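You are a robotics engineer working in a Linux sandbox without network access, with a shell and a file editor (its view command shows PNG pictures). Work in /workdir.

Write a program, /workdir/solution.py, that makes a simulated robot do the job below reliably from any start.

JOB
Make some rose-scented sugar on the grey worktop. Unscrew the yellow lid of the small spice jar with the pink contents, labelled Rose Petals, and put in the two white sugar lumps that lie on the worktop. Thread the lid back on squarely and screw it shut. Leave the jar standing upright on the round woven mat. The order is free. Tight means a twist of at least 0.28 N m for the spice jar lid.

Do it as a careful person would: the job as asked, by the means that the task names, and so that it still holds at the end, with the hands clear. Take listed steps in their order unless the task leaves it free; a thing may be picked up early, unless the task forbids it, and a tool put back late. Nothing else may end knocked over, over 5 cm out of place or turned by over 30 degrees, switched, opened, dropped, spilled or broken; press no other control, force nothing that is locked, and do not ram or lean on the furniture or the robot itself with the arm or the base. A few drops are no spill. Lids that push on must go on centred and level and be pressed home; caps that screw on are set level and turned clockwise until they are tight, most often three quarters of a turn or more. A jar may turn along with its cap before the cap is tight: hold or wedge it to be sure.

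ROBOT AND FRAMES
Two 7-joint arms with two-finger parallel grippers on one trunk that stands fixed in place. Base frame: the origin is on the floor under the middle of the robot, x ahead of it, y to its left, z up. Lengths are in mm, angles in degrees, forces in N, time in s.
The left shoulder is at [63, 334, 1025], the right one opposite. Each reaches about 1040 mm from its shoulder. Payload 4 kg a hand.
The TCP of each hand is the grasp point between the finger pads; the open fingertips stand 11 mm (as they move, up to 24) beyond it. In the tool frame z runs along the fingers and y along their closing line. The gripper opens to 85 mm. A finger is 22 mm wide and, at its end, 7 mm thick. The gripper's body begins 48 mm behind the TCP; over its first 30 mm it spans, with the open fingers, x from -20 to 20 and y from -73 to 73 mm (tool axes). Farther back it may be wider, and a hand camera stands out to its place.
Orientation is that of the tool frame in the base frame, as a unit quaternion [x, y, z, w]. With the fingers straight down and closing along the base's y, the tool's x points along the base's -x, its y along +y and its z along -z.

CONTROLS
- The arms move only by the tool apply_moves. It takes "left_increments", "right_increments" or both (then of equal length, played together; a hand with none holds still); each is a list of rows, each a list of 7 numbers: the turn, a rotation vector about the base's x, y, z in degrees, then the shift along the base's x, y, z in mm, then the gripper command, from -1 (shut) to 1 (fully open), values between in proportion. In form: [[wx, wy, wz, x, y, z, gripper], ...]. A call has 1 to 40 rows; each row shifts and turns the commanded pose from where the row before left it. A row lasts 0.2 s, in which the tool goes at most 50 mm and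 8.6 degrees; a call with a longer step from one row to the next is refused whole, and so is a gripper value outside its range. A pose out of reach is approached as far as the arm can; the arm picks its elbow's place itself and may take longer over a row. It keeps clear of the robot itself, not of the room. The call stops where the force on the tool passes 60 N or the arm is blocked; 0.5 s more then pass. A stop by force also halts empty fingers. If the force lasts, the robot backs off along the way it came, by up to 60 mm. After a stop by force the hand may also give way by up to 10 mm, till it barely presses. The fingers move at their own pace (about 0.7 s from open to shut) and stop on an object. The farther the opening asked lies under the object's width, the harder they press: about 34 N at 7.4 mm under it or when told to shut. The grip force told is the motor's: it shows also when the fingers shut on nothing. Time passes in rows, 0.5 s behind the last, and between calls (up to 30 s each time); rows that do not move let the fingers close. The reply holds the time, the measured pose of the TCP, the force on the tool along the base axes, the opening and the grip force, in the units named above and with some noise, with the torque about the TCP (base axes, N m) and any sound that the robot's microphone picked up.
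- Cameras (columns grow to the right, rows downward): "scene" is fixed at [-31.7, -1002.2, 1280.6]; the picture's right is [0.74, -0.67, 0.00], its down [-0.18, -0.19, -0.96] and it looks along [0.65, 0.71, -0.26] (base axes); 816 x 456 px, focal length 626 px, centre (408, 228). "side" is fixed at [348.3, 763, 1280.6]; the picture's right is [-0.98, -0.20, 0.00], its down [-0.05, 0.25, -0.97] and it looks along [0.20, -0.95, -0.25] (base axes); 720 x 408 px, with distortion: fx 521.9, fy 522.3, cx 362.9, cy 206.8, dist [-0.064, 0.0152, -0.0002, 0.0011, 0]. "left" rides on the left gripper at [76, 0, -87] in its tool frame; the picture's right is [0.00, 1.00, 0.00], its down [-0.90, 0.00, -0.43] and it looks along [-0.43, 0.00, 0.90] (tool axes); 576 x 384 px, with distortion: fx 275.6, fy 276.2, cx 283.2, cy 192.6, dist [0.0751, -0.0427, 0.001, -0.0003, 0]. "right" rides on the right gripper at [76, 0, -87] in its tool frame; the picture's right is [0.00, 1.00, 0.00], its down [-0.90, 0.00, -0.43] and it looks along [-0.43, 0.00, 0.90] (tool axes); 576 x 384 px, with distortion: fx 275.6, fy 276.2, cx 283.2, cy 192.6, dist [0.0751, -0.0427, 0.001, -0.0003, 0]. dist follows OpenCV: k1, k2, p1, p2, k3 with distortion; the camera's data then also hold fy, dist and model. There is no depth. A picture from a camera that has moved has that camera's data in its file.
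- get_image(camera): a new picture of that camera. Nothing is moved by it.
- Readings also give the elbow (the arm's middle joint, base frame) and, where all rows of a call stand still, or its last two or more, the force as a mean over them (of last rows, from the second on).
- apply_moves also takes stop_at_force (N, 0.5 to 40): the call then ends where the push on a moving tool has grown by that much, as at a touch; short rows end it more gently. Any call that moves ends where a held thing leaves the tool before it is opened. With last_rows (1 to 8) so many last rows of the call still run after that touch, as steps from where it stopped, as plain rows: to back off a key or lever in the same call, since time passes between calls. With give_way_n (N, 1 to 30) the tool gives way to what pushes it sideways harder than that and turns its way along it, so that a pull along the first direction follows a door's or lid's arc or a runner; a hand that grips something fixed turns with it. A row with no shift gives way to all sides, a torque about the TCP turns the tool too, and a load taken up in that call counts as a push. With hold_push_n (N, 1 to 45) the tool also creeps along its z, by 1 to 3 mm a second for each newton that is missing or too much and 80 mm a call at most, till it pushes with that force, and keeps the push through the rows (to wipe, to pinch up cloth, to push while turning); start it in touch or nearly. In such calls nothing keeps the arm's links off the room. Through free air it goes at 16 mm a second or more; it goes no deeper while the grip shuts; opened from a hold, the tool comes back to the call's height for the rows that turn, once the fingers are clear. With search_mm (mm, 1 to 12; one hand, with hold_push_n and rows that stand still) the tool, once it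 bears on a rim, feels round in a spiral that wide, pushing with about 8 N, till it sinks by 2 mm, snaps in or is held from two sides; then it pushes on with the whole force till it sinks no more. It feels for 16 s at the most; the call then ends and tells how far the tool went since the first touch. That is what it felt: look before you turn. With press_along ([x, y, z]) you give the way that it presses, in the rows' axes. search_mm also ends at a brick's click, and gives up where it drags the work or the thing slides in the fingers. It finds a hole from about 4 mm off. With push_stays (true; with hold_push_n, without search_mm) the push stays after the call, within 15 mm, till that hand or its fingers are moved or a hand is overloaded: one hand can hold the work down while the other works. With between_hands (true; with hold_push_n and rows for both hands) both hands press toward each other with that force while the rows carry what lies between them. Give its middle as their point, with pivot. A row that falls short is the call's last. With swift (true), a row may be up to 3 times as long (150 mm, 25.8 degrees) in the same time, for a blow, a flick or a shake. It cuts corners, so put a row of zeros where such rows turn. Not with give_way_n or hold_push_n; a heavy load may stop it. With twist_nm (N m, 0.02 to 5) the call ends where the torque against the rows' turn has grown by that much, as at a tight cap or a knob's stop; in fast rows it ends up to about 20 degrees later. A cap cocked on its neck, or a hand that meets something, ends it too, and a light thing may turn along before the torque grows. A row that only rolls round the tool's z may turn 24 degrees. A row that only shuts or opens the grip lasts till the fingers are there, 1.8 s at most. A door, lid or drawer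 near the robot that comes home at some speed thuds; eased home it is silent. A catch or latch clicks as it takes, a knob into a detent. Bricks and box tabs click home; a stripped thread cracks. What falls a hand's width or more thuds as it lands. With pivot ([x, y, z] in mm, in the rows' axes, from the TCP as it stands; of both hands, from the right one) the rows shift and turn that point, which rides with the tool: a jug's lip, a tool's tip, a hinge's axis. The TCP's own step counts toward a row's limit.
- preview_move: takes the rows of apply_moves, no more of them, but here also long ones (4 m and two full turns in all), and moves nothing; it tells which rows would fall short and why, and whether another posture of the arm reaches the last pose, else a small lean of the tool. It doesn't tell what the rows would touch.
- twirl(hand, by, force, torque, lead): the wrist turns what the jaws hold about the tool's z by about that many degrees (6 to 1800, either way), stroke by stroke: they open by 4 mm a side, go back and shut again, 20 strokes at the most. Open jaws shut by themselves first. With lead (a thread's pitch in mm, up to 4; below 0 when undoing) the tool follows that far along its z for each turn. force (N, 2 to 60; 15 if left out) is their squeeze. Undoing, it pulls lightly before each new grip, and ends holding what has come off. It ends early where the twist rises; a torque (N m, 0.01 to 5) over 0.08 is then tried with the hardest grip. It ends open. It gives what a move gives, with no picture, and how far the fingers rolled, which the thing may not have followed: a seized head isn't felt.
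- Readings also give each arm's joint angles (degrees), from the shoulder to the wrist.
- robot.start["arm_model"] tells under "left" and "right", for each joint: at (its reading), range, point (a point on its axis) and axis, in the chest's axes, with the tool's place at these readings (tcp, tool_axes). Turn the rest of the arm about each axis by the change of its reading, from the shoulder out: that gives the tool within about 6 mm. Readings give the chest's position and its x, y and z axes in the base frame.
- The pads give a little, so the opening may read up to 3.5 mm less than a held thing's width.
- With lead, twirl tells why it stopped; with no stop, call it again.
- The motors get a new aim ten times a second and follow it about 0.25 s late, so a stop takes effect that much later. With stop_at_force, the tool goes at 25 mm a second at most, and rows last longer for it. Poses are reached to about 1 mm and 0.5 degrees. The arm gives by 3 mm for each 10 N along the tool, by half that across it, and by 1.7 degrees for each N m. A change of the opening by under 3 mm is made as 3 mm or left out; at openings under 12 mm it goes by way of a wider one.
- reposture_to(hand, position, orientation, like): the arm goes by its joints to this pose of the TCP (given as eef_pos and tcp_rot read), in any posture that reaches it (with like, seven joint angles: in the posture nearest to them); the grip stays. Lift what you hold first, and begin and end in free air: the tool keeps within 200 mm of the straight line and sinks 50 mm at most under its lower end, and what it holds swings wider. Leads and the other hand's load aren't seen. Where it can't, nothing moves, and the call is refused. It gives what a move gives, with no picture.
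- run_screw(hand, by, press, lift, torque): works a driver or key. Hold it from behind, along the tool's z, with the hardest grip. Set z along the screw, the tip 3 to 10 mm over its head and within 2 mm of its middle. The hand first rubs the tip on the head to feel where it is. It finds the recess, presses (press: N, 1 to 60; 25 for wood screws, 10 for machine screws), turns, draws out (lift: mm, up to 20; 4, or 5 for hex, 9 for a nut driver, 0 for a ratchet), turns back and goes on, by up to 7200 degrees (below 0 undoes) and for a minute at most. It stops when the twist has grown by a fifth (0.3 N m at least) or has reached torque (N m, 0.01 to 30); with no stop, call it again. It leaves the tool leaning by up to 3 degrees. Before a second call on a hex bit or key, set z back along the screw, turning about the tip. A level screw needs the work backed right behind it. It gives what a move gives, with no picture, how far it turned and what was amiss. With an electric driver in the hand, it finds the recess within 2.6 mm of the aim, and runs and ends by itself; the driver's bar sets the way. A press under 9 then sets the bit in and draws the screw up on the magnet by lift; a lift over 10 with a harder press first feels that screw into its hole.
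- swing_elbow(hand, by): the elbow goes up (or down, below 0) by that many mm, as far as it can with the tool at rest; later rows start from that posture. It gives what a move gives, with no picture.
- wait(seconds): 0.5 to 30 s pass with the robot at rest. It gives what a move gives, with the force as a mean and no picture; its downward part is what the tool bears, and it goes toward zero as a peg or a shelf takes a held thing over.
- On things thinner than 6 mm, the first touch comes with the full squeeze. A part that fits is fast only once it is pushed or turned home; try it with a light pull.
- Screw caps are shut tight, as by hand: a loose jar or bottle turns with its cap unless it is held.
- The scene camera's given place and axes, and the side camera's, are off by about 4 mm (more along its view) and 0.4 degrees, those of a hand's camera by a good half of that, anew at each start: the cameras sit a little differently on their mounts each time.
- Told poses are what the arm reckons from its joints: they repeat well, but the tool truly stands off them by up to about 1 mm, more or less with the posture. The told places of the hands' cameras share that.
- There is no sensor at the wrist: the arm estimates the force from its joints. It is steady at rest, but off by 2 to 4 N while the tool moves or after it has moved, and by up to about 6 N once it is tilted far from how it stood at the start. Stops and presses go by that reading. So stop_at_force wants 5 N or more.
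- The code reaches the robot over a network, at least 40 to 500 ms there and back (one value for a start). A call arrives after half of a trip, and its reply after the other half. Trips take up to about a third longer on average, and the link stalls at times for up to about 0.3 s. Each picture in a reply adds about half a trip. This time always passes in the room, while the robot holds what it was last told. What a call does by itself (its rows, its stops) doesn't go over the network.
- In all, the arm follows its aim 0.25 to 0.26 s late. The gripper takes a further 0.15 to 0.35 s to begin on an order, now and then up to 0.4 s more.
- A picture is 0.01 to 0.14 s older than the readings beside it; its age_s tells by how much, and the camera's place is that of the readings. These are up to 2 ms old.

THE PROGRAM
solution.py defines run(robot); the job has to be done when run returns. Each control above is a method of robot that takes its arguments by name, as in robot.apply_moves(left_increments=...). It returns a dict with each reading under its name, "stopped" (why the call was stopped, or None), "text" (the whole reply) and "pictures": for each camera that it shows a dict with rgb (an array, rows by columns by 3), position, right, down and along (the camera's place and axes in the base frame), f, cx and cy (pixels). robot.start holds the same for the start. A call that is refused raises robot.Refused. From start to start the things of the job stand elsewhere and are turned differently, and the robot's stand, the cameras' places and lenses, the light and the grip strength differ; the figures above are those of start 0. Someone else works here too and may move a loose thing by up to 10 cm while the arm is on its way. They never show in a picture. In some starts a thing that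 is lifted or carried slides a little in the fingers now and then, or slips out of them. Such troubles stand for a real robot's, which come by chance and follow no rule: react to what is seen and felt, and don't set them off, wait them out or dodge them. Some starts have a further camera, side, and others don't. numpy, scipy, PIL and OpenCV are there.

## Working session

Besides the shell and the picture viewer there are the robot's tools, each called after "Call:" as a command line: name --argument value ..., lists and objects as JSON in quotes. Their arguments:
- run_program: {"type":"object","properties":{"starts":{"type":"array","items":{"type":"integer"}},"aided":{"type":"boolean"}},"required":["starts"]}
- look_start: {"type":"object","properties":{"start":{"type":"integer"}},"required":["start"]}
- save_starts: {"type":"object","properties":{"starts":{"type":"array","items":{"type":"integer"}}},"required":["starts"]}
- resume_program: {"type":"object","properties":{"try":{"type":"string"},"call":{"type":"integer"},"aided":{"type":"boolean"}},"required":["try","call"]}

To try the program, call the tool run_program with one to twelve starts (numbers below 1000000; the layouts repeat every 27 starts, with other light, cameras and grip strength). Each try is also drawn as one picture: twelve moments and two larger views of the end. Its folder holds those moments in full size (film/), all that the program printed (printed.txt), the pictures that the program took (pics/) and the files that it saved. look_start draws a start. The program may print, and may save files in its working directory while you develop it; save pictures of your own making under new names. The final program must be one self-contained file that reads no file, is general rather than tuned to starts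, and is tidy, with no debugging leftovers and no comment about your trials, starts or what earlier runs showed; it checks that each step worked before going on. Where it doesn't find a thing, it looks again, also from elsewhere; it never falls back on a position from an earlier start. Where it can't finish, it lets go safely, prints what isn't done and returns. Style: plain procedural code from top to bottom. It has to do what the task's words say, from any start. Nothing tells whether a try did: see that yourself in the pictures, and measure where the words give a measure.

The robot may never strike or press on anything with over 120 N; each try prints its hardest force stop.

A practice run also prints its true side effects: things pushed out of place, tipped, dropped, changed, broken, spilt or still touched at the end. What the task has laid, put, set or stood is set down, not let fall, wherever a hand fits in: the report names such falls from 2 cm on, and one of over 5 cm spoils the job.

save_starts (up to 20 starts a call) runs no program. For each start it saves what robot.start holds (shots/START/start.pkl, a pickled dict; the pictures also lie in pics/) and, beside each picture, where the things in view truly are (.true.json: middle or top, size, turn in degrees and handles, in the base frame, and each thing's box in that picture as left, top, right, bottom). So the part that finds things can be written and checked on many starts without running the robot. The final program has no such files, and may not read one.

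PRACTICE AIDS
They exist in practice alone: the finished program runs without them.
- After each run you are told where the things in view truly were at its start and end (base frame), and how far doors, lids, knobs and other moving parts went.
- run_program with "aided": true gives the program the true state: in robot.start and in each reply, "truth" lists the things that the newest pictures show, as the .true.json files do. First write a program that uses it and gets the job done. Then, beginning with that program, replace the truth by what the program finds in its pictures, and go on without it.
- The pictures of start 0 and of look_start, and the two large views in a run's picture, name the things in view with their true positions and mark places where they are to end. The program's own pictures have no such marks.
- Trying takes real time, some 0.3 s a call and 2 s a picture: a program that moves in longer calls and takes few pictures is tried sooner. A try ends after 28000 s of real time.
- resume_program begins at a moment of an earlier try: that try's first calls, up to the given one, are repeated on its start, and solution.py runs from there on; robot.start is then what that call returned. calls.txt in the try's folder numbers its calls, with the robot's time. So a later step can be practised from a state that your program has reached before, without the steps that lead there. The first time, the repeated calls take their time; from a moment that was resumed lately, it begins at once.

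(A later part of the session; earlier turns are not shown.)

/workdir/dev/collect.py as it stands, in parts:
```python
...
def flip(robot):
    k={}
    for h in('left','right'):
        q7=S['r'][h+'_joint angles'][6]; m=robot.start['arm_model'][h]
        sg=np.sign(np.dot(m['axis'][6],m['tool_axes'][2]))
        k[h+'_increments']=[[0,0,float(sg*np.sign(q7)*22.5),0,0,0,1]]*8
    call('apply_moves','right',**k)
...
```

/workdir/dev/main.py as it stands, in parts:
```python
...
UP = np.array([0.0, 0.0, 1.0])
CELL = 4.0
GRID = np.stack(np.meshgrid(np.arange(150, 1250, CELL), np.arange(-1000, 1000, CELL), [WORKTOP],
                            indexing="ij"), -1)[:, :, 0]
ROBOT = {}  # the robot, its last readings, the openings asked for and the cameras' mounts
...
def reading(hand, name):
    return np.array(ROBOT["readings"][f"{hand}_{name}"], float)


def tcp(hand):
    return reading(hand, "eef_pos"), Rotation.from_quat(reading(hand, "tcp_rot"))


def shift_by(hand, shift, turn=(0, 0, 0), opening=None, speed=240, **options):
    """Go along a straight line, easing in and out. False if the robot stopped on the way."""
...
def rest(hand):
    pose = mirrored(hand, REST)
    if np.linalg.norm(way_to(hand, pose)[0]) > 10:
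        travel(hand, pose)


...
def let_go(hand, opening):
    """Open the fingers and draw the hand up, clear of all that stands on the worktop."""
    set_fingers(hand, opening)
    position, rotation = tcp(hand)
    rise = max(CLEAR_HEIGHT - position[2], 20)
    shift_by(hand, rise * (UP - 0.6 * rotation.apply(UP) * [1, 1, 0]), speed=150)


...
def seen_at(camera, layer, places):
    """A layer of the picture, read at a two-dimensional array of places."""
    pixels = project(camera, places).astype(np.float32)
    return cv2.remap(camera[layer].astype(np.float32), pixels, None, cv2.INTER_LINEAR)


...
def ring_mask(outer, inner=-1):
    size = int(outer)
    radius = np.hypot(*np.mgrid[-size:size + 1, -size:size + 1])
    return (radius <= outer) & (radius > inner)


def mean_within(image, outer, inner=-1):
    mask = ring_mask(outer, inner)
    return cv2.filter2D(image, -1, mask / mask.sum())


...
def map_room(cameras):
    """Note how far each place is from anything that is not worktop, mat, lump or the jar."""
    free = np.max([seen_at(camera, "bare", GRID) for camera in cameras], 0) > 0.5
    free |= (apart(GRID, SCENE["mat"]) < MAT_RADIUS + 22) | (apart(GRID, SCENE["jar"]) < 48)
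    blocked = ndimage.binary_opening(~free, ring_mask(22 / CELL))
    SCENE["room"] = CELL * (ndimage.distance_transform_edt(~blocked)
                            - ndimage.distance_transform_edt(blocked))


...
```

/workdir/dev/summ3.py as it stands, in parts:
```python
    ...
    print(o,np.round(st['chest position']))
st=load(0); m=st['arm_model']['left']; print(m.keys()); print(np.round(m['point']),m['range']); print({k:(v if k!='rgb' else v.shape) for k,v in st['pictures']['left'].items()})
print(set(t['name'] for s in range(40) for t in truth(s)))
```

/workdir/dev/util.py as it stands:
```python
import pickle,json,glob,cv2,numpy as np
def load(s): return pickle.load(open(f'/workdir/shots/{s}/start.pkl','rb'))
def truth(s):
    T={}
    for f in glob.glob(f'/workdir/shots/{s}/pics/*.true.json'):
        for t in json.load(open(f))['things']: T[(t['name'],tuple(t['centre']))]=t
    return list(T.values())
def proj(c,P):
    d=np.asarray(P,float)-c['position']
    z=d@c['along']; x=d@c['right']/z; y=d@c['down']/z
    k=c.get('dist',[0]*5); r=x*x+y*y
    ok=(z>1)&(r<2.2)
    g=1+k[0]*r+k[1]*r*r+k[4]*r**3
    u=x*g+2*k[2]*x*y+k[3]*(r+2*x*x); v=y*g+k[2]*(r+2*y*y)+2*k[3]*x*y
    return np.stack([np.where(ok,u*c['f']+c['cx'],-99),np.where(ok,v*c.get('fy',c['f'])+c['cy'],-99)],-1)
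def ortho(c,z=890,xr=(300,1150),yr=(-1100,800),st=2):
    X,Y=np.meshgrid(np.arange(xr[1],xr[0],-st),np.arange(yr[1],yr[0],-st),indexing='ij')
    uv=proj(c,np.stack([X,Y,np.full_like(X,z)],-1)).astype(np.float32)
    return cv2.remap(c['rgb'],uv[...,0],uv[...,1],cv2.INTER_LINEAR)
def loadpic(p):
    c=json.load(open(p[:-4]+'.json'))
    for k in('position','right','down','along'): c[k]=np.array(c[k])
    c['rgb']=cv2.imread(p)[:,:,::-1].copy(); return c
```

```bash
    return lump_grip(SCENE["jar"] + (RIM_HEIGHT + gap) * UP, bearing(hand, SCENE["jar"]), tilt)


def plan_lump_grip(hands, place, lump_yaw):
    """The hand and pose that take a lump by two faces and can also hold it over the jar."""
    plans = []
    for hand in hands:
        straight = bearing(hand, place)
        for turn in (lump_yaw - straight + 45) % 90 - 45 + np.array([-90, 0, 90]):
            for tilt in range(0, 50, 3):
                pose = lump_grip(place, straight + turn, tilt)
                if in_reach(hand, backed(pose, 45)) and in_reach(hand, over_mouth(hand, tilt, 45)):
                    plans.append((tilt + 0.12 * abs(turn) + crowding(pose), hand, pose))
    return min(plans, key=lambda plan: plan[0])[1:] if plans else (None, None)


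# ---------------------------------------------------------------- carrying the jar

def jar_grip(hand, jar):
    """The pose that takes the shut jar by its lid, leaning back from what stands behind it."""
    least_tilt = np.interp(apart(jar, SHOULDERS[hand]), [600, 800], [0, 35])
    yaw, tilt = most_upright(hand, jar + (SHUT_HEIGHT + 25) * UP, 50, least_tilt)[3:]
    return aim(jar + (SHUT_HEIGHT - 6) * UP, 15, yaw, tilt)


def carry_jar(hand, start, goal, tilt):
    """Carry the jar to just above the goal: low where there is room, else over the top."""
    corners = low_way(start, goal)
    if corners is None:
        way = [start + 118 * UP, goal + 118 * UP, goal + 26 * UP]
    else:
        way = [corner + 26 * UP for corner in [start] + corners]
    for place in way:
        pose = aim(place + (SHUT_HEIGHT - 6) * UP, 15, bearing(hand, place), tilt)
        while not in_reach(hand, pose):
            pose[:3] -= 2 * heading(pose[3])
        arrived = move(hand, pose, speed=150)
        if not holds(hand, 2 * LID_RADIUS):
            return False
        if not arrived and not move(hand, pose, speed=100):
            raise RuntimeError("the arm cannot carry the jar any farther")
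    return holds(hand, 2 * LID_RADIUS)


def bring_jar(choose_goal):
    """Stand the shut jar at a goal that is chosen from where the mat lies."""
    for _ in range(6):
        hand = nearest_hand(SCENE["jar"])
        rest(OTHER[hand])
        home_in(hand, "shut jar", lambda jar: most_upright(hand, jar + 110 * UP, 140, 36), OPEN)
        if apart(SCENE["jar"], choose_goal()) < 14:
            return
        place = home_in(hand, "shut jar", lambda jar: raised(backed(jar_grip(hand, jar), 40), 12), 64)
        pose = jar_grip(hand, place)
        if creep(hand, pose):
            set_fingers(hand, 0)
        carried = holds(hand, 2 * LID_RADIUS)
        for _ in range(3):
            goal = choose_goal()
            carried = carried and carry_jar(hand, place, goal, pose[4])
            place, mat = goal, find_mat([look(hand)])
            if not carried or mat is None or apart(mat, SCENE["mat"]) < 15:
                break
            SCENE["mat"] = mat
        position, rotation = tcp(hand)
        SCENE["jar"] = grounded(position + rotation.apply(15 * UP))
        if carried:
            put_down(hand, 26)
        else:
            let_go(hand, 64)
    raise RuntimeError("the jar could not be carried to its place")


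# ---------------------------------------------------------------- opening and shutting

def side_grip(hand, jar):
    """The pose that holds the jar's body and leaves room for the other hand above it."""
    yaw = bearing(hand, jar)
    return aim(jar + 54 * UP - 8 * heading(yaw), 0, yaw, 76)


def lid_grip(hand, lid):
    return aim(lid + LID_HEIGHT * UP, 10, bearing(hand, lid), 0)


def hold_jar(hand):
    for _ in range(3):
        jar = home_in(hand, SCENE["jar kind"], lambda jar: raised(backed(side_grip(hand, jar), 50), 75), OPEN)
        pose = side_grip(hand, jar)
        if move(hand, raised(backed(pose, 20), 30), speed=120) and creep(hand, pose):
            set_fingers(hand, 2 * JAR_RADIUS + 8)
            set_fingers(hand, 0)
            if holds(hand, 2 * JAR_RADIUS):
                return
        let_go(hand, OPEN)
    raise RuntimeError("the jar could not be held")


def grip_lid(hand, kind):
    """Take the lid from above, be it on the jar or loose."""
    under = (YELLOW_WALLS[kind][0][1] - LID_HEIGHT) * UP
    for _ in range(3):
        if kind == "lid":
            home_in(hand, kind, lambda place: most_upright(hand, place, 165), OPEN)
        place = home_in(hand, kind, lambda place: raised(lid_grip(hand, place + under), 40), 60)
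        if creep(hand, lid_grip(hand, place + under)):
            set_fingers(hand, 0)
            if holds(hand, 2 * LID_RADIUS):
                return
        let_go(hand, 60)
    raise RuntimeError("the lid could not be gripped")


def unscrew(hand):
    """Turn the gripped lid until it is off its thread, and lift it."""
    for _ in range(3):
        reply = command("twirl", hand=hand, by=-720, force=40, torque=1.5, lead=-THREAD_LEAD)
        if "come off" in (reply["stopped"] or "") and shift_by(hand, 35 * UP, stop_at_force=15):
            return
    raise RuntimeError("the lid does not come off")


def lay_lid_aside(hand):
    spot = lid_spot(hand)
    pose = lid_grip(hand, spot)
    gap = tcp(hand)[0][2] - pose[2]
    move(hand, raised(pose, gap), speed=150)
    SCENE["lid"] = grounded(tcp(hand)[0])
    if holds(hand, 2 * LID_RADIUS):
        put_down(hand, gap)


def choose_twister():
    return min(SHOULDERS, key=lambda hand: strain(hand, SCENE["jar"]))


def open_jar():
    twister = choose_twister()
    rest(twister)
    hold_jar(OTHER[twister])
    grip_lid(twister, "shut jar")
    unscrew(twister)
    SCENE["jar kind"] = "open jar"
    lay_lid_aside(twister)
    let_go(OTHER[twister], OPEN)


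def seat_lid(hand):
    """Set the held lid level on the jar's neck; True once it has sunk to the thread's start."""
    under = (SHUT_HEIGHT + THREAD_RISE - LID_HEIGHT) * UP
    hover = raised(lid_grip(hand, SCENE["jar"] + under), 40)
    shift_by(hand, (hover[2] - tcp(hand)[0][2]) * UP, speed=150)
    hover[:3] -= 22 * heading(hover[3])
    if not (holds(hand, 2 * LID_RADIUS) and move(hand, hover, speed=150)):
        return False
    camera = look(hand)
    jar = find_yellow(camera, "open jar", SCENE["jar"])
    if jar is None or not holds(hand, 2 * LID_RADIUS):
        return False
    SCENE["jar"] = jar
    centred = tcp(hand)[0] - (10 + LID_HEIGHT) * UP
    lid, _ = fit_yellow(camera, "lid", centred, (6, 6, 0))
    if apart(lid, centred) > 2.5:
        return False
    pose = lid_grip(hand, jar + under + centred - lid)
    move(hand, raised(pose, 20), speed=100)
    creep(hand, raised(pose, 16))
    move(hand, raised(pose, -3), stop_at_force=TOUCH_N)
    if tcp(hand)[0][2] > pose[2] + 4:
        rows = {f"{hand}_increments": [[0, 0, 0, 0, 0, 0, -1]] * 2}
        command("apply_moves", **rows, hold_push_n=8, search_mm=5)
    return abs(tcp(hand)[0][2] - pose[2]) < 4 and holds(hand, 2 * LID_RADIUS)


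def twist_between(twister):
    """The clockwise twist that the hands pass through the jar, as a mean of both wrists."""
    twists = []
    for _ in range(2):
        command("wait", seconds=0.5)
        holder = OTHER[twister]
        lever = tcp(holder)[0] - tcp(twister)[0]
        held = reading(holder, "wrist_torque") + np.cross(lever / 1000, reading(holder, "force"))
        twists.append((reading(twister, "wrist_torque")[2] - held[2]) / 2)
    return np.mean(twists)


def screw_tight(hand):
    """Screw the seated lid down; True if it ran the whole thread and then bears the twist."""
    reply = command("twirl", hand=hand, by=720, force=40, torque=TIGHT_NM, lead=THREAD_LEAD)
    set_fingers(hand, 2 * LID_RADIUS + 8)
    slack = twist_between(hand)
    set_fingers(hand, 0)
    if not reply["stopped"] or abs(reply["fingers rolled"]) < 200:
        return False
    for _ in range(20):
        shift_by(hand, np.zeros(3), -2.5 * UP)
        if twist_between(hand) - slack > TIGHT_NM:
            return True
    return False


def shut_jar():
    twister = choose_twister()
    rest(twister)
    hold_jar(OTHER[twister])
    for _ in range(5):
        grip_lid(twister, "lid")
        if not seat_lid(twister):
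            shift_by(twister, max(0, CLEAR_HEIGHT - tcp(twister)[0][2]) * UP, speed=100)
        elif screw_tight(twister):
            SCENE["jar kind"] = "shut jar"
            let_go(twister, 60)
            rest(twister)
            let_go(OTHER[twister], OPEN)
            return
        else:
            unscrew(twister)
        lay_lid_aside(twister)
    raise RuntimeError("the lid could not be screwed on")


# ---------------------------------------------------------------- the sugar

def lump_near(hand, expected, reach):
    """The place and yaw of the lump that the hand's camera sees about there, or None."""
    lumps = [lump for lump in find_lumps(look(hand), expected, reach + 50) if apart(lump[1], expected) < reach]
    return max(lumps, key=lambda lump: lump[0] / (60 + apart(lump[1], expected)))[1:] if lumps else None


def pick_lump(place):
    """Take the lump that was seen at the place; returns the hand and its tilt, or None."""
    hand = plan_lump_grip(SHOULDERS, place, 0)[0] or nearest_hand(place)
    for _ in range(4):
        rest(OTHER[hand])
        hover = most_upright(hand, place + 20 * UP, 150)
        travel(hand, hover)
        lump = lump_near(hand, place, 130)
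        if lump is None:
            SCENE["not lumps"].append(place)
            return None
        moved, place = apart(lump[0], place) > 20, lump[0]
        best_hand, pose = plan_lump_grip(SHOULDERS, *lump)
        if pose is None:
            return None
        if moved or best_hand != hand:
            hand = best_hand
            continue
        move(hand, (hover + backed(pose, 130)) / 2, opening=40)
        lump = move(hand, backed(pose, 42), speed=150) and lump_near(hand, place, 8)
        if lump and creep(hand, lump_grip(lump[0], *pose[3:])):
            set_fingers(hand, 0)
            if holds(hand, 2 * LUMP_HALF):
                return hand, pose[4]
            set_fingers(hand, 40)
        move(hand, hover, speed=150)
    return None


def drop_lump(hand, tilt):
    """Lower the held lump into the jar's mouth and let go; True if it went in."""
    position, rotation = tcp(hand)
    pose = np.array([*position[:2], CLEAR_HEIGHT, rotation.as_euler("ZYX", degrees=True)[0], tilt])
    while not in_reach(hand, pose):
        pose[:3] -= 2 * heading(bearing(hand, position))
    move(hand, pose, speed=150)
    for _ in range(4):
        expected = SCENE["jar"]
        hover = over_mouth(hand, tilt, 45)
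        hover[:3] -= 15 * heading(hover[3])
        if holds(hand, 2 * LUMP_HALF):
            move(hand, hover, speed=180)
        if not holds(hand, 2 * LUMP_HALF):
            return False
        jar = find_yellow(look(hand), "open jar", expected)
        if jar is None:
            break
        SCENE["jar"] = jar
        if apart(jar, expected) < 8 and move(hand, over_mouth(hand, tilt, 14), speed=100):
            creep(hand, over_mouth(hand, tilt, 8))
            move(hand, over_mouth(hand, tilt, 8.5 * np.sin(np.radians(tilt)) - 4), stop_at_force=TOUCH_N)
            held = holds(hand, 2 * LUMP_HALF)
            if ROBOT["readings"]["stopped"]:
                shift_by(hand, 2 * UP)
            let_go(hand, 28)
            return held
    spot = lid_spot(hand)
    move(hand, raised(lump_grip(spot, bearing(hand, spot), tilt), 130), speed=150)
    put_down(hand, 130)
    return False


def add_lumps():
    """Put lumps into the jar until two are in and none is left lying; returns how many are in."""
    count = 0
    for _ in range(10):
        if not SCENE["lumps"]:
            for hand in sorted(SHOULDERS, key=lambda hand: apart(tcp(hand)[0], SCENE["jar"])):
                rest(hand)
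            survey(max(0, 2 - count))
            if not SCENE["lumps"]:
                break
        grip = pick_lump(SCENE["lumps"].pop(0))
        if grip is not None:
            count = min(count, 1) + drop_lump(*grip)
    return count


# ---------------------------------------------------------------- the job

def leave_on_mat():
    for _ in range(3):
        survey(0)
        if apart(SCENE["jar"], SCENE["mat"]) < 48:
            return
        bring_jar(mat_middle)
    raise RuntimeError("the jar does not stay on the mat")


def clear_hands():
    """Set down whatever is carried, let go, and take both hands away, the upper one first."""
    for hand in sorted(SHOULDERS, key=lambda hand: -tcp(hand)[0][2]):
        position, rotation = tcp(hand)
        from_above = rotation.apply(UP)[2] < -0.4
        if ROBOT["opening"][hand] == 0 and reading(hand, "width") > 8 and from_above:
            shift_by(hand, (WORKTOP + 20 - position[2]) * UP, stop_at_force=TOUCH_N)
        if tcp(hand)[0][2] < CLEAR_HEIGHT - 5 or ROBOT["opening"][hand] == 0:
            let_go(hand, min(OPEN, reading(hand, "width") + 22))
        move(hand, mirrored(hand, REST))


def run(robot):
    ROBOT.update(robot=robot, readings=robot.start, opening=dict.fromkeys(SHOULDERS, OPEN))
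    ROBOT["mount"] = {hand: mount_of(hand, robot.start["pictures"][hand]) for hand in SHOULDERS}
    SCENE.update({"mat": None, "jar kind": "shut jar", "not lumps": []})
    to_do = ["open the jar", "put both lumps in", "screw the lid tight", "leave the jar on the mat"]
    try:
        for hand in sorted(SHOULDERS, key=lambda hand: -abs(tcp(hand)[0][1])):
            reposture(hand, mirrored(hand, VIEWS[0]))
        survey(2)
        bring_jar(work_spot)
        open_jar()
        to_do.remove("open the jar")
        if add_lumps() == 2:
            to_do.remove("put both lumps in")
        shut_jar()
        to_do.remove("screw the lid tight")
        leave_on_mat()
        to_do.remove("leave the jar on the mat")
    except (RuntimeError, robot.Refused) as trouble:
        print(f"Stopped: {trouble}.")
    clear_hands()
    print(f"Not done: {'; '.join(to_do)}." if to_do else "The job is done.")
E
cat > wrap.py <<'E'


# ======== development wrapper
import pickle as _pk, time as _tm, traceback as _tb
_LOG=[]; _CAMS=[]; _DEPTH=[0]; _N=[0]
np.set_printoptions(suppress=True,precision=1,linewidth=250)
def _s(v):
    if isinstance(v,dict): return 'cam%s'%v.get('n','')
    if callable(v): return getattr(v,'__name__','f')
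    if isinstance(v,(list,tuple)): return '('+', '.join(_s(x) for x in v)+')'
    if isinstance(v,(float,np.floating)): return '%.2f'%v
    return str(v)
def _log(*a): _LOG.append('  '*_DEPTH[0]+' '.join(str(x) for x in a))
def _trace(name,enter=True):
    f=globals()[name]
    def g(*a,**k):
        if enter: _log('>',name,_s(a),'t=%.0f'%ROBOT['readings']['time'])
        _DEPTH[0]+=1
        try: r=f(*a,**k)
        finally: _DEPTH[0]-=1
        if r is not None or not enter: _log('<',name,'' if enter else _s(a),'=',_s(r))
        if name=='survey': _log('SCENE',{k:_s(v) for k,v in SCENE.items() if k!='room'}); _CAMS.append({'scene':dict(SCENE)})
        return r
    g.__name__=name; globals()[name]=g
for _n in 'survey search home_in bring_jar carry_jar hold_jar grip_lid unscrew lay_lid_aside open_jar seat_lid screw_tight shut_jar pick_lump drop_lump add_lumps leave_on_mat clear_hands put_down turn_lid_over stand_jar_up'.split():
    if _n in globals(): _trace(_n)
for _n in 'find_yellow find_mat find_lumps fit_yellow work_spot lid_spot low_way plan_lump_grip twist_between'.split():
    if _n in globals(): _trace(_n,False)
_command=command; _look=look; _run=run; _move=move
def move(hand,pose,**k):
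    r=_move(hand,pose,**k)
    if not r: _log('!SHORT',hand,pose,'rest',*way_to(hand,pose))
    return r
def command(control,**k):
    r=_command(control,**k); _N[0]+=1
    hs=[h for h in('left','right') if h+'_increments' in k or k.get('hand')==h or control=='wait']
    ex={a:b for a,b in r.items() if a not in _KEYS and 'mean force' not in a}
    for h in hs:
        e=tcp(h)[1].as_euler('ZYX',degrees=True)
        _log('#%d'%_N[0],control[:5],h[0],'%.1f'%r['time'],reading(h,'eef_pos'),'y%.1f t%.1f'%(e[0],-e[1]),'w%.1f/%.0f'%(r[h+'_width'],r[h+'_gripper_force']),'F',reading(h,'force'),'Tz',r[h+'_wrist_torque'][2],'q',reading(h,'joint angles').round().astype(int),('STOP '+r['stopped']) if r['stopped'] else '',ex or '')
    return r
def look(hand):
    c=_look(hand); _N[0]+=1; c['n']=_N[0]
    _CAMS.append({k:c[k] for k in('n','position','right','down','along','f','fy','cx','cy','dist') if k in c}|{'hand':hand,'tcp':tcp(hand)[0],'R':tcp(hand)[1].as_matrix(),'mat':SCENE['mat']})
    _log('#%d look'%_N[0],hand,'cal',ROBOT['mount'][hand]['position']-ROBOT['mount'][hand]['error'])
    return c
def run(robot):
    global _KEYS; _KEYS=set(robot.start)|{'truth','stopped','text','pictures'}
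    if 'truth' in robot.start:
        gi=robot.get_image
        def get_image(**k):
            r=gi(**k); _log('TRUTH',[(t['name'][-4:],t['centre'],t['yaw'],t['tilt']) for t in r['truth'] if t['name'] in('spice jar','spice jar lid','sugar lump','woven table mat') and 'yaw' in t]); return r
        try: robot.get_image=get_image
        except Exception as e: print(e)
    try: _run(robot)
    except Exception: _log(_tb.format_exc()); print(_tb.format_exc()[-600:])
    print('t=%.0f'%ROBOT['readings']['time'])
    open('trace.txt','w').write('\n'.join(_LOG)+'\n'); _pk.dump(_CAMS,open('cams.pkl','wb'))
E
cat > build.sh <<'E'
cat /workdir/dev/main.py /workdir/dev/wrap.py > /workdir/solution.py
E
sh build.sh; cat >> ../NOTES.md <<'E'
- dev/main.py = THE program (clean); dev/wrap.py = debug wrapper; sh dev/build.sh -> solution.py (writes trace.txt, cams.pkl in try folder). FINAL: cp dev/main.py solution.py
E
cat > off.py <<'E'
import sys,time; from acc import L,camB,tile,truth; import main as M, numpy as np, cv2
np.set_printoptions(suppress=True,precision=1)
ims=[]
for s in sorted(set(c['s'] for c in L)):
    cs=[dict(camB(c),**M.colour_layers(c['rgb'])) for c in L if c['s']==s and c['tag'] in('survey','jar_far')]
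    M.SCENE.update({'mat':None,'not lumps':[]}); t0=time.time()
    M.SCENE['mat']=M.find_mat(cs); lumps=sum([M.find_lumps(c,M.middle_of(c),500) for c in cs[:2]],[])
    js=[M.find_yellow(c,'shut jar',M.middle_of(c),550) for c in cs]; M.SCENE['jar']=J=js[-1]; M.SCENE['lumps']=M.distinct_lumps(lumps,.1); M.map_room(cs)
    W=M.work_spot(); way=M.low_way(J,W); g=M.jar_grip(M.nearest_hand(J),J); M.SCENE['jar']=W; T=M.choose_twister(); P=M.lid_spot(T)
    print(s,'jar',J,g[4],'W',W,'off',M.apart(W,M.SCENE['mat']).round(),T,[M.apart(W,x).round() for x in M.SHOULDERS.values()],[(h[0],p[3:]) for h,p in [M.plan_lump_grip(M.SHOULDERS,np.array([*t['centre'][:2],890]),t['yaw']) for t in truth(s) if t['name']=='sugar lump']],len(M.SCENE['lumps']),round(time.time()-t0,1))
    im=np.max([cv2.remap(c['rgb'],M.project(c,M.GRID).astype(np.float32),None,1) for c in cs[:2]],0); im[M.SCENE['room']<0]//=np.array([1,2,2],np.uint8)
    px=lambda p:tuple(((p[:2]-M.GRID[0,0,:2])/4)[::-1].astype(int).tolist())
    for a,b in zip([J]+(way or []),way or []): cv2.line(im,px(a),px(b),(0,255,0),1)
    cv2.circle(im,px(W),6,(255,0,255),1); cv2.circle(im,px(P),5,(255,255,0),-1)
    for l in M.SCENE['lumps']: cv2.circle(im,px(l),6,(0,0,255),1)
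    ims.append(im[::-1,::-1][:230,60:].copy())
tile(ims,4)
E
python off.py; grep -h "fingers rolled" ../runs/00[5-8]*/printed.txt | cut -c1-520
```

```text
0 jar [ 810.7 -599.9  890. ] 34.60102655999109 W [ 534. -116.  898.] off 0.0 right [np.float64(651.0), np.float64(520.0)] [('r', array([-11.,   0.])), ('l', array([-55.,   6.]))] 1 0.8
2 jar [ 828.6 -361.7  890. ] 29.612990051759567 W [ 594. -156.  898.] off 0.0 right [np.float64(722.0), np.float64(562.0)] [('r', array([-6., 15.])), ('l', array([ 8., 18.]))] 2 0.7
4 jar [ 972.2 -410.8  890. ] 43.0 W [ 622. -224.  898.] off 0.0 right [np.float64(789.0), np.float64(572.0)] [('r', array([-16.,   0.])), ('r', array([85.,  9.]))] 2 0.7
twirl right t 48.8 [ 607.4 -345.  1000.3] [179.1   0.1 180. ] F [0.4, 0.4, -0.1] T [-0.02, -0.07, -0.04] w 41.6 39.9 q [-23.3, 41.7, -45.8, 65.5, 28.6, 83.4, 161.4] el [311.0, -446.0, 1342.2] STOP: it has come off its thread and is still held {'fingers rolled': -410.0, 'strokes': 3}
fingers rolled: -410.0
twirl right t 132.5 [ 605.7 -344.9  992.8] [-162.6   -0.1 -179.8] F [0.3, -1.1, 0.3] T [0.37, -0.06, -0.03] w 61.6 0.1 q [31.0, 49.6, 75.2, 69.5, -47.2, 92.5, -128.6] el [343.0, -171.9, 1293.0] STOP: the twist at the wrist rose to the torque asked for {'left_mean force': [0.34, -2.11, -4.49], 'right_mean force': [0.41, -1.12, 0.2], 'fingers rolled': 1.0, 'strokes': 2}
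fingers rolled: 1.0Traceback (most recent call last):
  File "/workdir/dev/off.py", line 8, in <module>
    js=[M.find_yellow(c,'shut jar',M.middle_of(c),550) for c in cs]; M.SCENE['jar']=J=js[-1]; M.SCENE['lumps']=M.distinct_lumps(lumps,.1); M.map_room(cs)
                                                                                                                                           ~~~~~~~~~~^^^^
  File "/workdir/dev/main.py", line 468, in map_room
    free |= (apart(GRID, SCENE["mat"]) < MAT_RADIUS + 22) | (apart(GRID, SCENE["jar"]) < 48)
                                                             ~~~~~^^^^^^^^^^^^^^^^^^^^
  File "/workdir/dev/main.py", line 59, in apart
    return np.linalg.norm(a[..., :2] - b[..., :2], axis=-1)
                                       ~^^^^^^^^^
TypeError: 'NoneType' object is not subscriptable
```

View /workdir/dev/t.png

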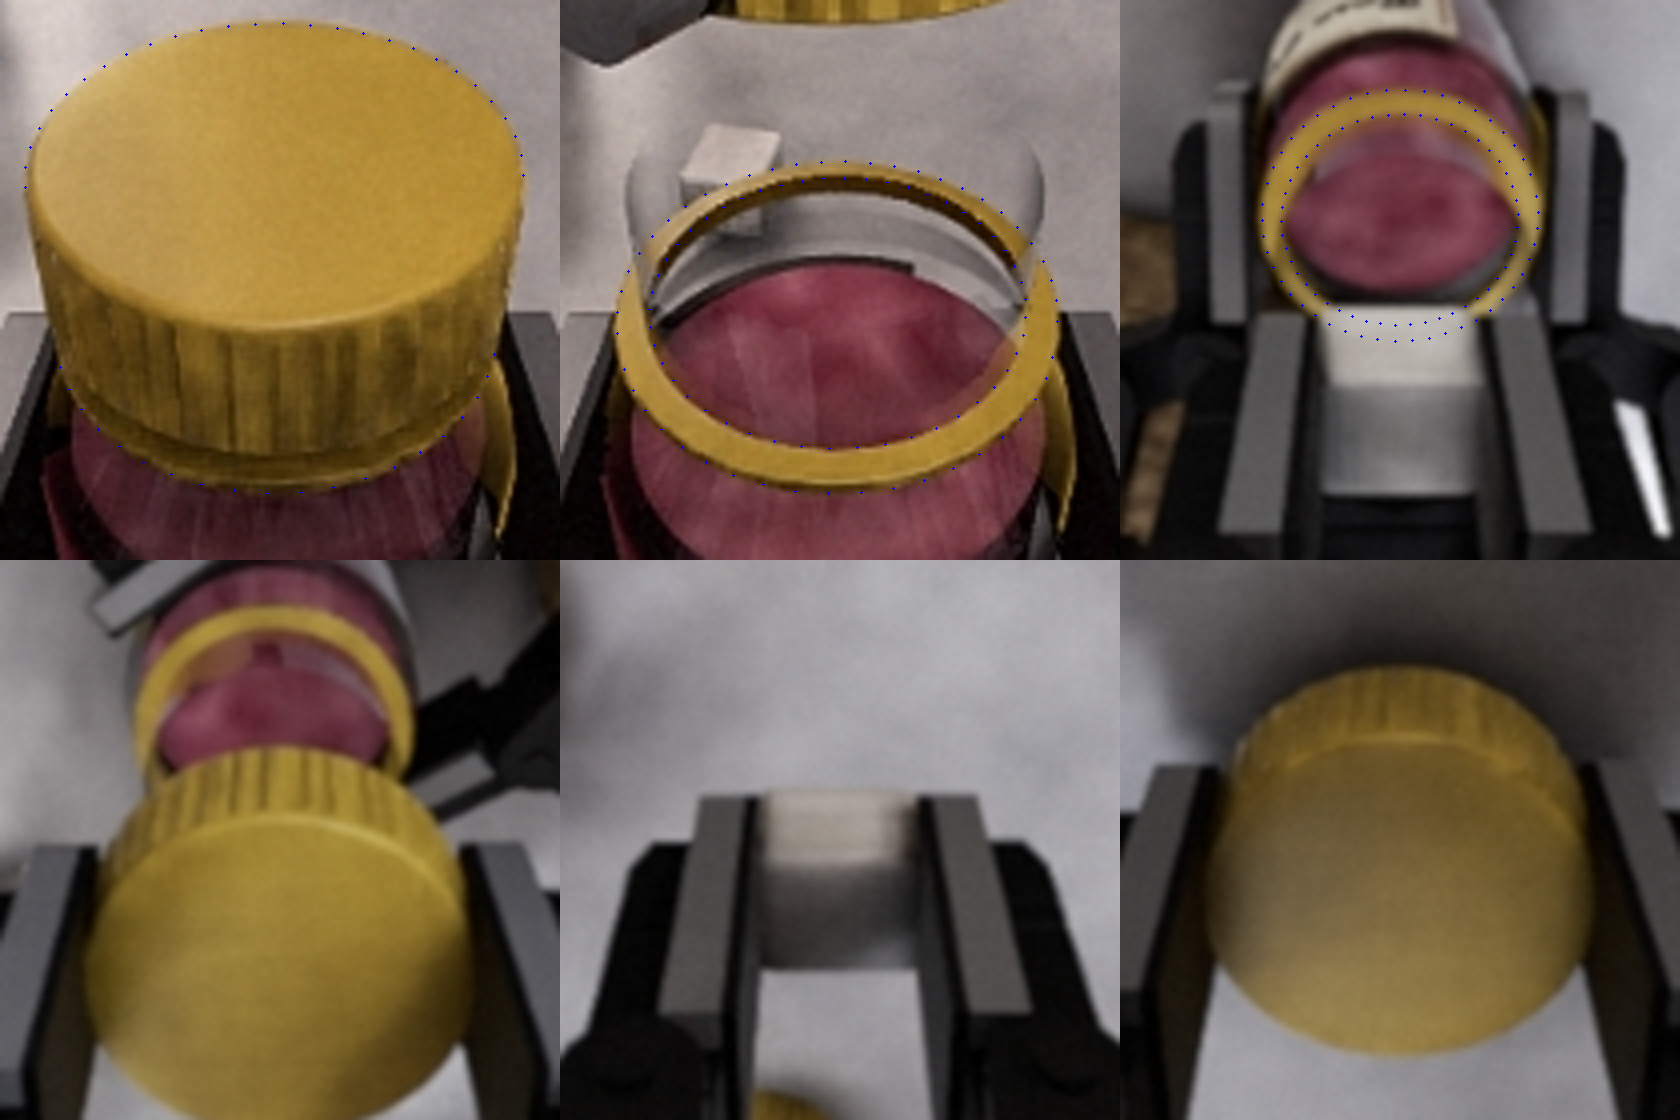

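```bash
cd /workdir/dev && python - <<'E'
from util import *
for h in('left','right'):
    m=load(0)['arm_model'][h]; print(h,np.dot(m['axis'][6],m['tool_axes'][2]))
s=open('main.py').read()
s=s.replace('''def unscrew(hand):''','''def unwind(hand):
    """Turn a hand that points down back to the middle of its wrist's range."""
    shift_by(hand, np.zeros(3), -reading(hand, "joint angles")[6] * UP)


def unscrew(hand):''')
s=s.replace('''stop_at_force=15):
            return
''','''stop_at_force=15):
            unwind(hand)
            return
''')
s=s.replace('''            let_go(twister, 60)
            rest(twister)''','''            let_go(twister, 60)
            unwind(twister)
            rest(twister)''')
open('main.py','w').write(s)
E
sh build.sh; sed -i "s/J=js\[-1\]/J=[j for j in js if j is not None][-1]/; s/M.apart(W,x).round()/int(M.apart(W,x))/; s/(h\[0\],p\[3:\])/(h[0],*p[3:].round().tolist())/; s/g\[4\]/int(g[4])/" off.py; python off.py
```

```text
left 1.00000013
right -1.0000068
0 jar [ 810.7 -599.9  890. ] 34 W [ 534. -116.  898.] off 0.0 right [650, 520] [('r', -11.0, 0.0), ('l', -55.0, 6.0)] 1 0.9
2 jar [ 828.6 -361.7  890. ] 29 W [ 594. -156.  898.] off 0.0 right [722, 561] [('r', -6.0, 15.0), ('l', 8.0, 18.0)] 2 0.7
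4 jar [ 972.2 -410.8  890. ] 43 W [ 622. -224.  898.] off 0.0 right [789, 571] [('r', -16.0, 0.0), ('r', 85.0, 9.0)] 2 0.7
5 jar [ 709.5 -457.7  890. ] 10 W [590. -92. 890.] off 157.0 right [677, 580] [('r', -13.0, 0.0), ('r', 63.0, 0.0)] 1 0.7
9 jar [ 940.  -535.9  890. ] 41 W [598.  48. 898.] off 34.0 left [607, 657] [('l', -118.0, 15.0), ('l', -94.0, 0.0)] 2 0.8
10 jar [921.8 184.5 890. ] 37 W [574. 456. 898.] off 34.0 left [529, 939] [('l', -27.0, 0.0), ('l', 24.0, 0.0)] 2 0.7
12 jar [ 798.1 -350.7  890. ] 24 W [642. 124. 898.] off 34.0 left [617, 738] [('r', 20.0, 18.0), ('l', -20.0, 0.0)] 2 0.7
13 jar [1003.  -291.2  890. ] 47 W [ 530. -148.  898.] off 0.0 right [670, 504] [('r', -30.0, 0.0), ('r', 124.0, 0.0)] 2 0.7
17 jar [ 770.1 -733.2  890. ] 35 W [ 534. -108.  898.] off 0.0 right [645, 523] [('r', -15.0, 0.0), ('l', -77.0, 9.0)] 1 0.6
21 jar [ 885.8 -340.8  890. ] 35 W [610. -44. 898.] off 46.0 right [665, 619] [('r', 33.0, 3.0), ('l', -20.0, 9.0)] 2 0.7
22 jar [ 955.7 -411.   890. ] 41 W [ 654. -228.  898.] off 34.0 right [814, 602] [('r', -92.0, 9.0), ('r', 67.0, 21.0)] 2 0.8
23 jar [ 957.6 -260.2  890. ] 41 W [610. 128. 898.] off 34.0 left [585, 715] [('r', -27.0, 15.0), ('l', 12.0, 0.0)] 1 0.8
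```

View /workdir/dev/t.png

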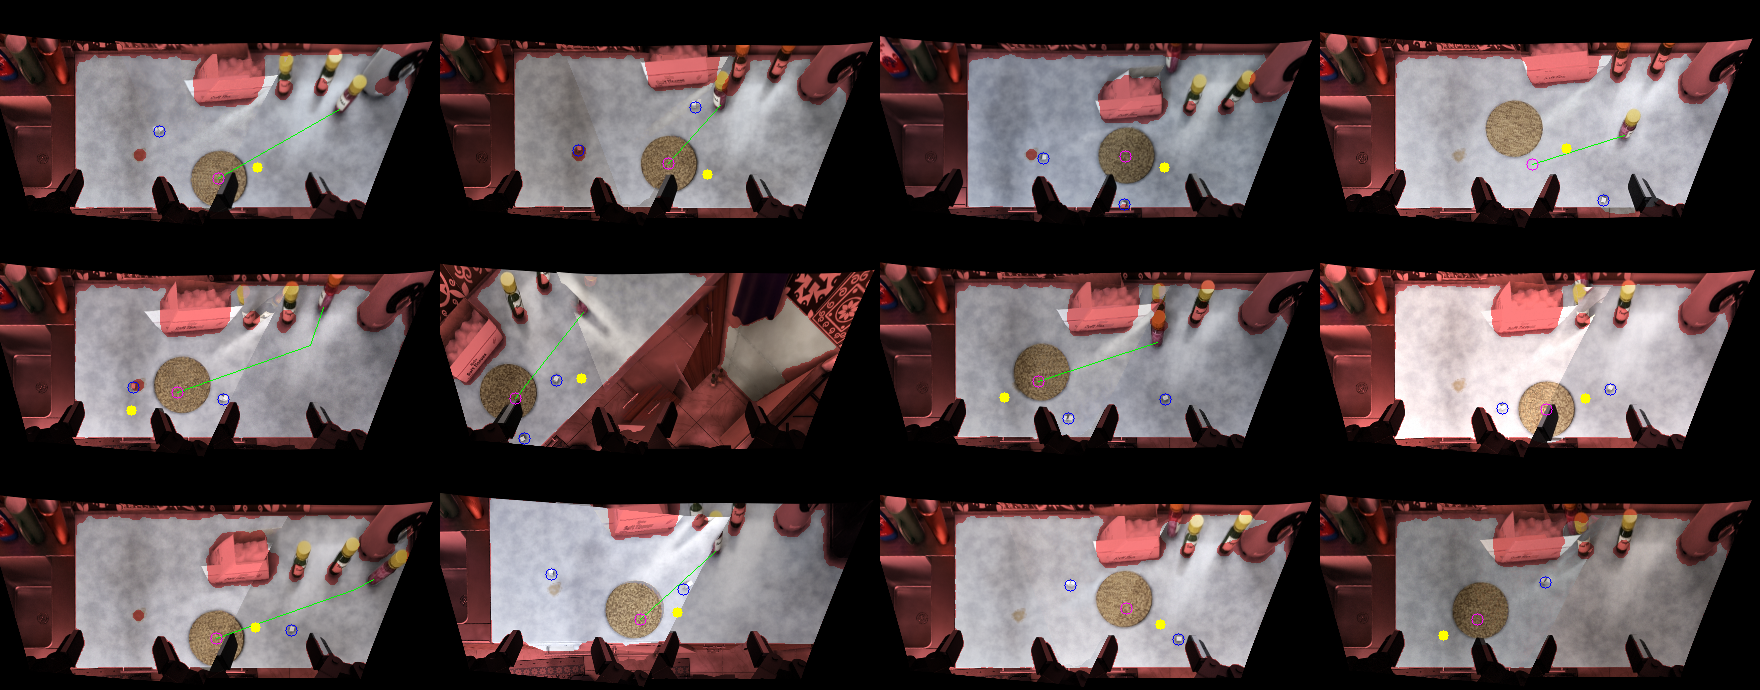

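```bash
cd /workdir/dev && python - <<'E'
s=open('main.py').read()
s=s.replace('''    blocked = ndimage.binary_opening(~free, ring_mask(22 / CELL))
''','''    lids = np.max([seen_at(camera, "yellow", GRID + 84 * UP) for camera in cameras], 0)
    blocked = ndimage.binary_opening(~free, ring_mask(36 / CELL)) | (~free & (mean_within(lids, 4) > 0.1))
''')
s=s.replace('''    """Turn a hand that points down back to the middle of its wrist's range."""
    shift_by(hand, np.zeros(3), -reading(hand, "joint angles")[6] * UP)
''','''    """Roll the hand back to the middle of its wrist's range."""
    model = ROBOT["robot"].start["arm_model"][hand]
    roll = -reading(hand, "joint angles")[6] * np.dot(model["axis"][6], model["tool_axes"][2])
    shift_by(hand, np.zeros(3), tcp(hand)[1].apply(roll * UP))
''')
open('main.py','w').write(s)
E
sh build.sh
```

```text
(no output)
```

Call:
run_program --starts '[2,5,13]' --aided true

```text
start 2: the program ran to its end; ended at 315 s after 138 calls; force stops 0; side effects: none; picture: runs/010_start2/film.png
truly, at the start (base frame, mm): spice jar middle [829.0, -362.0, 935.0], turned -161.0 degrees; woven table mat middle [592.0, -160.0, 894.0], turned -111.0 degrees; sugar lump middle [826.0, -261.0, 897.0], turned 174.0 degrees; sugar lump middle [648.0, 202.0, 897.0], turned 8.0 degrees; dishwasher program dial middle [408.0, 90.0, 772.0], turned to 0.0 degrees (shut 0.0, open 240.0); dishwasher power button middle [417.0, 150.0, 766.0], slid to -0.0 (shut 0.0, open 2.0)
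truly, at the end (base frame, mm): spice jar middle [590.0, -154.0, 943.0], turned -147.0 degrees; woven table mat middle [593.0, -161.0, 894.0], turned -111.0 degrees; sugar lump middle [590.0, -154.0, 909.0], turned -167.0 degrees; sugar lump middle [584.0, -156.0, 924.0], turned -41.0 degrees; spice jar lid middle [590.0, -154.0, 984.0], turned 128.0 degrees
truly, parts that move: dishwasher program dial turns from 0 (shut) to 240 (open) degrees: 0 at the start, 0 to 0 on the way, 0 at the end; dishwasher power button slides from 0 (shut) to 2 (open) mm: -0 at the start, -0 to -0 on the way, -0 at the end; extractor switch turns from -8 (shut) to 8 (open) degrees: -8 at the start, -8 to -8 on the way, -8 at the end; coffee grinder speed dial turns from 0 (shut) to 120 (open) degrees: 0 at the start, 0 to 0 on the way, 0 at the end
The job is done.
t=314

start 5: the program ran to its end; ended at 227 s after 109 calls; force stops 0; side effects: none; picture: runs/010_start5/film.png
truly, at the start (base frame, mm): spice jar middle [709.0, -457.0, 935.0], turned -29.0 degrees; woven table mat middle [731.0, -18.0, 894.0], turned 117.0 degrees; sugar lump middle [448.0, -374.0, 897.0], turned -13.0 degrees; sugar lump middle [470.0, 125.0, 897.0], turned 63.0 degrees; dishwasher program dial middle [408.0, 90.0, 772.0], turned to 0.0 degrees (shut 0.0, open 240.0); dishwasher power button middle [417.0, 150.0, 766.0], slid to -0.0 (shut 0.0, open 2.0)
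truly, at the end (base frame, mm): spice jar middle [591.0, -92.0, 935.0], turned 7.0 degrees; woven table mat middle [731.0, -18.0, 894.0], turned 117.0 degrees; sugar lump middle [537.0, -232.0, 912.0], turned 12.0 degrees; sugar lump middle [583.0, -97.0, 901.0], turned -77.0 degrees; spice jar lid middle [538.0, -232.0, 897.0], turned 174.0 degrees
truly, parts that move: dishwasher program dial turns from 0 (shut) to 240 (open) degrees: 0 at the start, 0 to 0 on the way, 0 at the end; dishwasher power button slides from 0 (shut) to 2 (open) mm: -0 at the start, -0 to -0 on the way, -0 at the end; coffee grinder speed dial turns from 0 (shut) to 120 (open) degrees: 0 at the start, 0 to 0 on the way, 0 at the end; dishwasher start button slides from 0 (shut) to 2 (open) mm: -0 at the start, -0 to -0 on the way, -0 at the end
Stopped: the jar or the mat is nowhere to be seen.
Not done: put both lumps in; screw the lid tight; leave the jar on the mat.
t=227

start 13: the program ran to its end; ended at 290 s after 135 calls; force stops 0; side effects: none; picture: runs/010_start13/film.png
truly, at the start (base frame, mm): spice jar middle [1003.0, -291.0, 935.0], turned -164.0 degrees; woven table mat middle [529.0, -149.0, 894.0], turned -1.0 degrees; sugar lump middle [613.0, -401.0, 897.0], turned -120.0 degrees; sugar lump middle [537.0, 31.0, 897.0], turned 124.0 degrees; dishwasher program dial middle [408.0, 90.0, 772.0], turned to 0.0 degrees (shut 0.0, open 240.0); dishwasher power button middle [417.0, 150.0, 766.0], slid to -0.0 (shut 0.0, open 2.0)
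truly, at the end (base frame, mm): spice jar middle [529.0, -147.0, 943.0], turned -150.0 degrees; woven table mat middle [531.0, -151.0, 894.0], turned -1.0 degrees; sugar lump middle [529.0, -147.0, 909.0], turned -74.0 degrees; sugar lump middle [531.0, -153.0, 924.0], turned 108.0 degrees; spice jar lid middle [529.0, -147.0, 984.0], turned 117.0 degrees
truly, parts that move: dishwasher program dial turns from 0 (shut) to 240 (open) degrees: 0 at the start, 0 to 0 on the way, 0 at the end; dishwasher power button slides from 0 (shut) to 2 (open) mm: -0 at the start, -0 to -0 on the way, -0 at the end; extractor switch turns from -8 (shut) to 8 (open) degrees: -8 at the start, -8 to -8 on the way, -8 at the end; dishwasher start button slides from 0 (shut) to 2 (open) mm: -0 at the start, -0 to -0 on the way, -0 at the end; coffee grinder speed dial turns from 0 (shut) to 120 (open) degrees: 0 at the start, 0 to 0 on the way, 0 at the end
The job is done.
t=290
```

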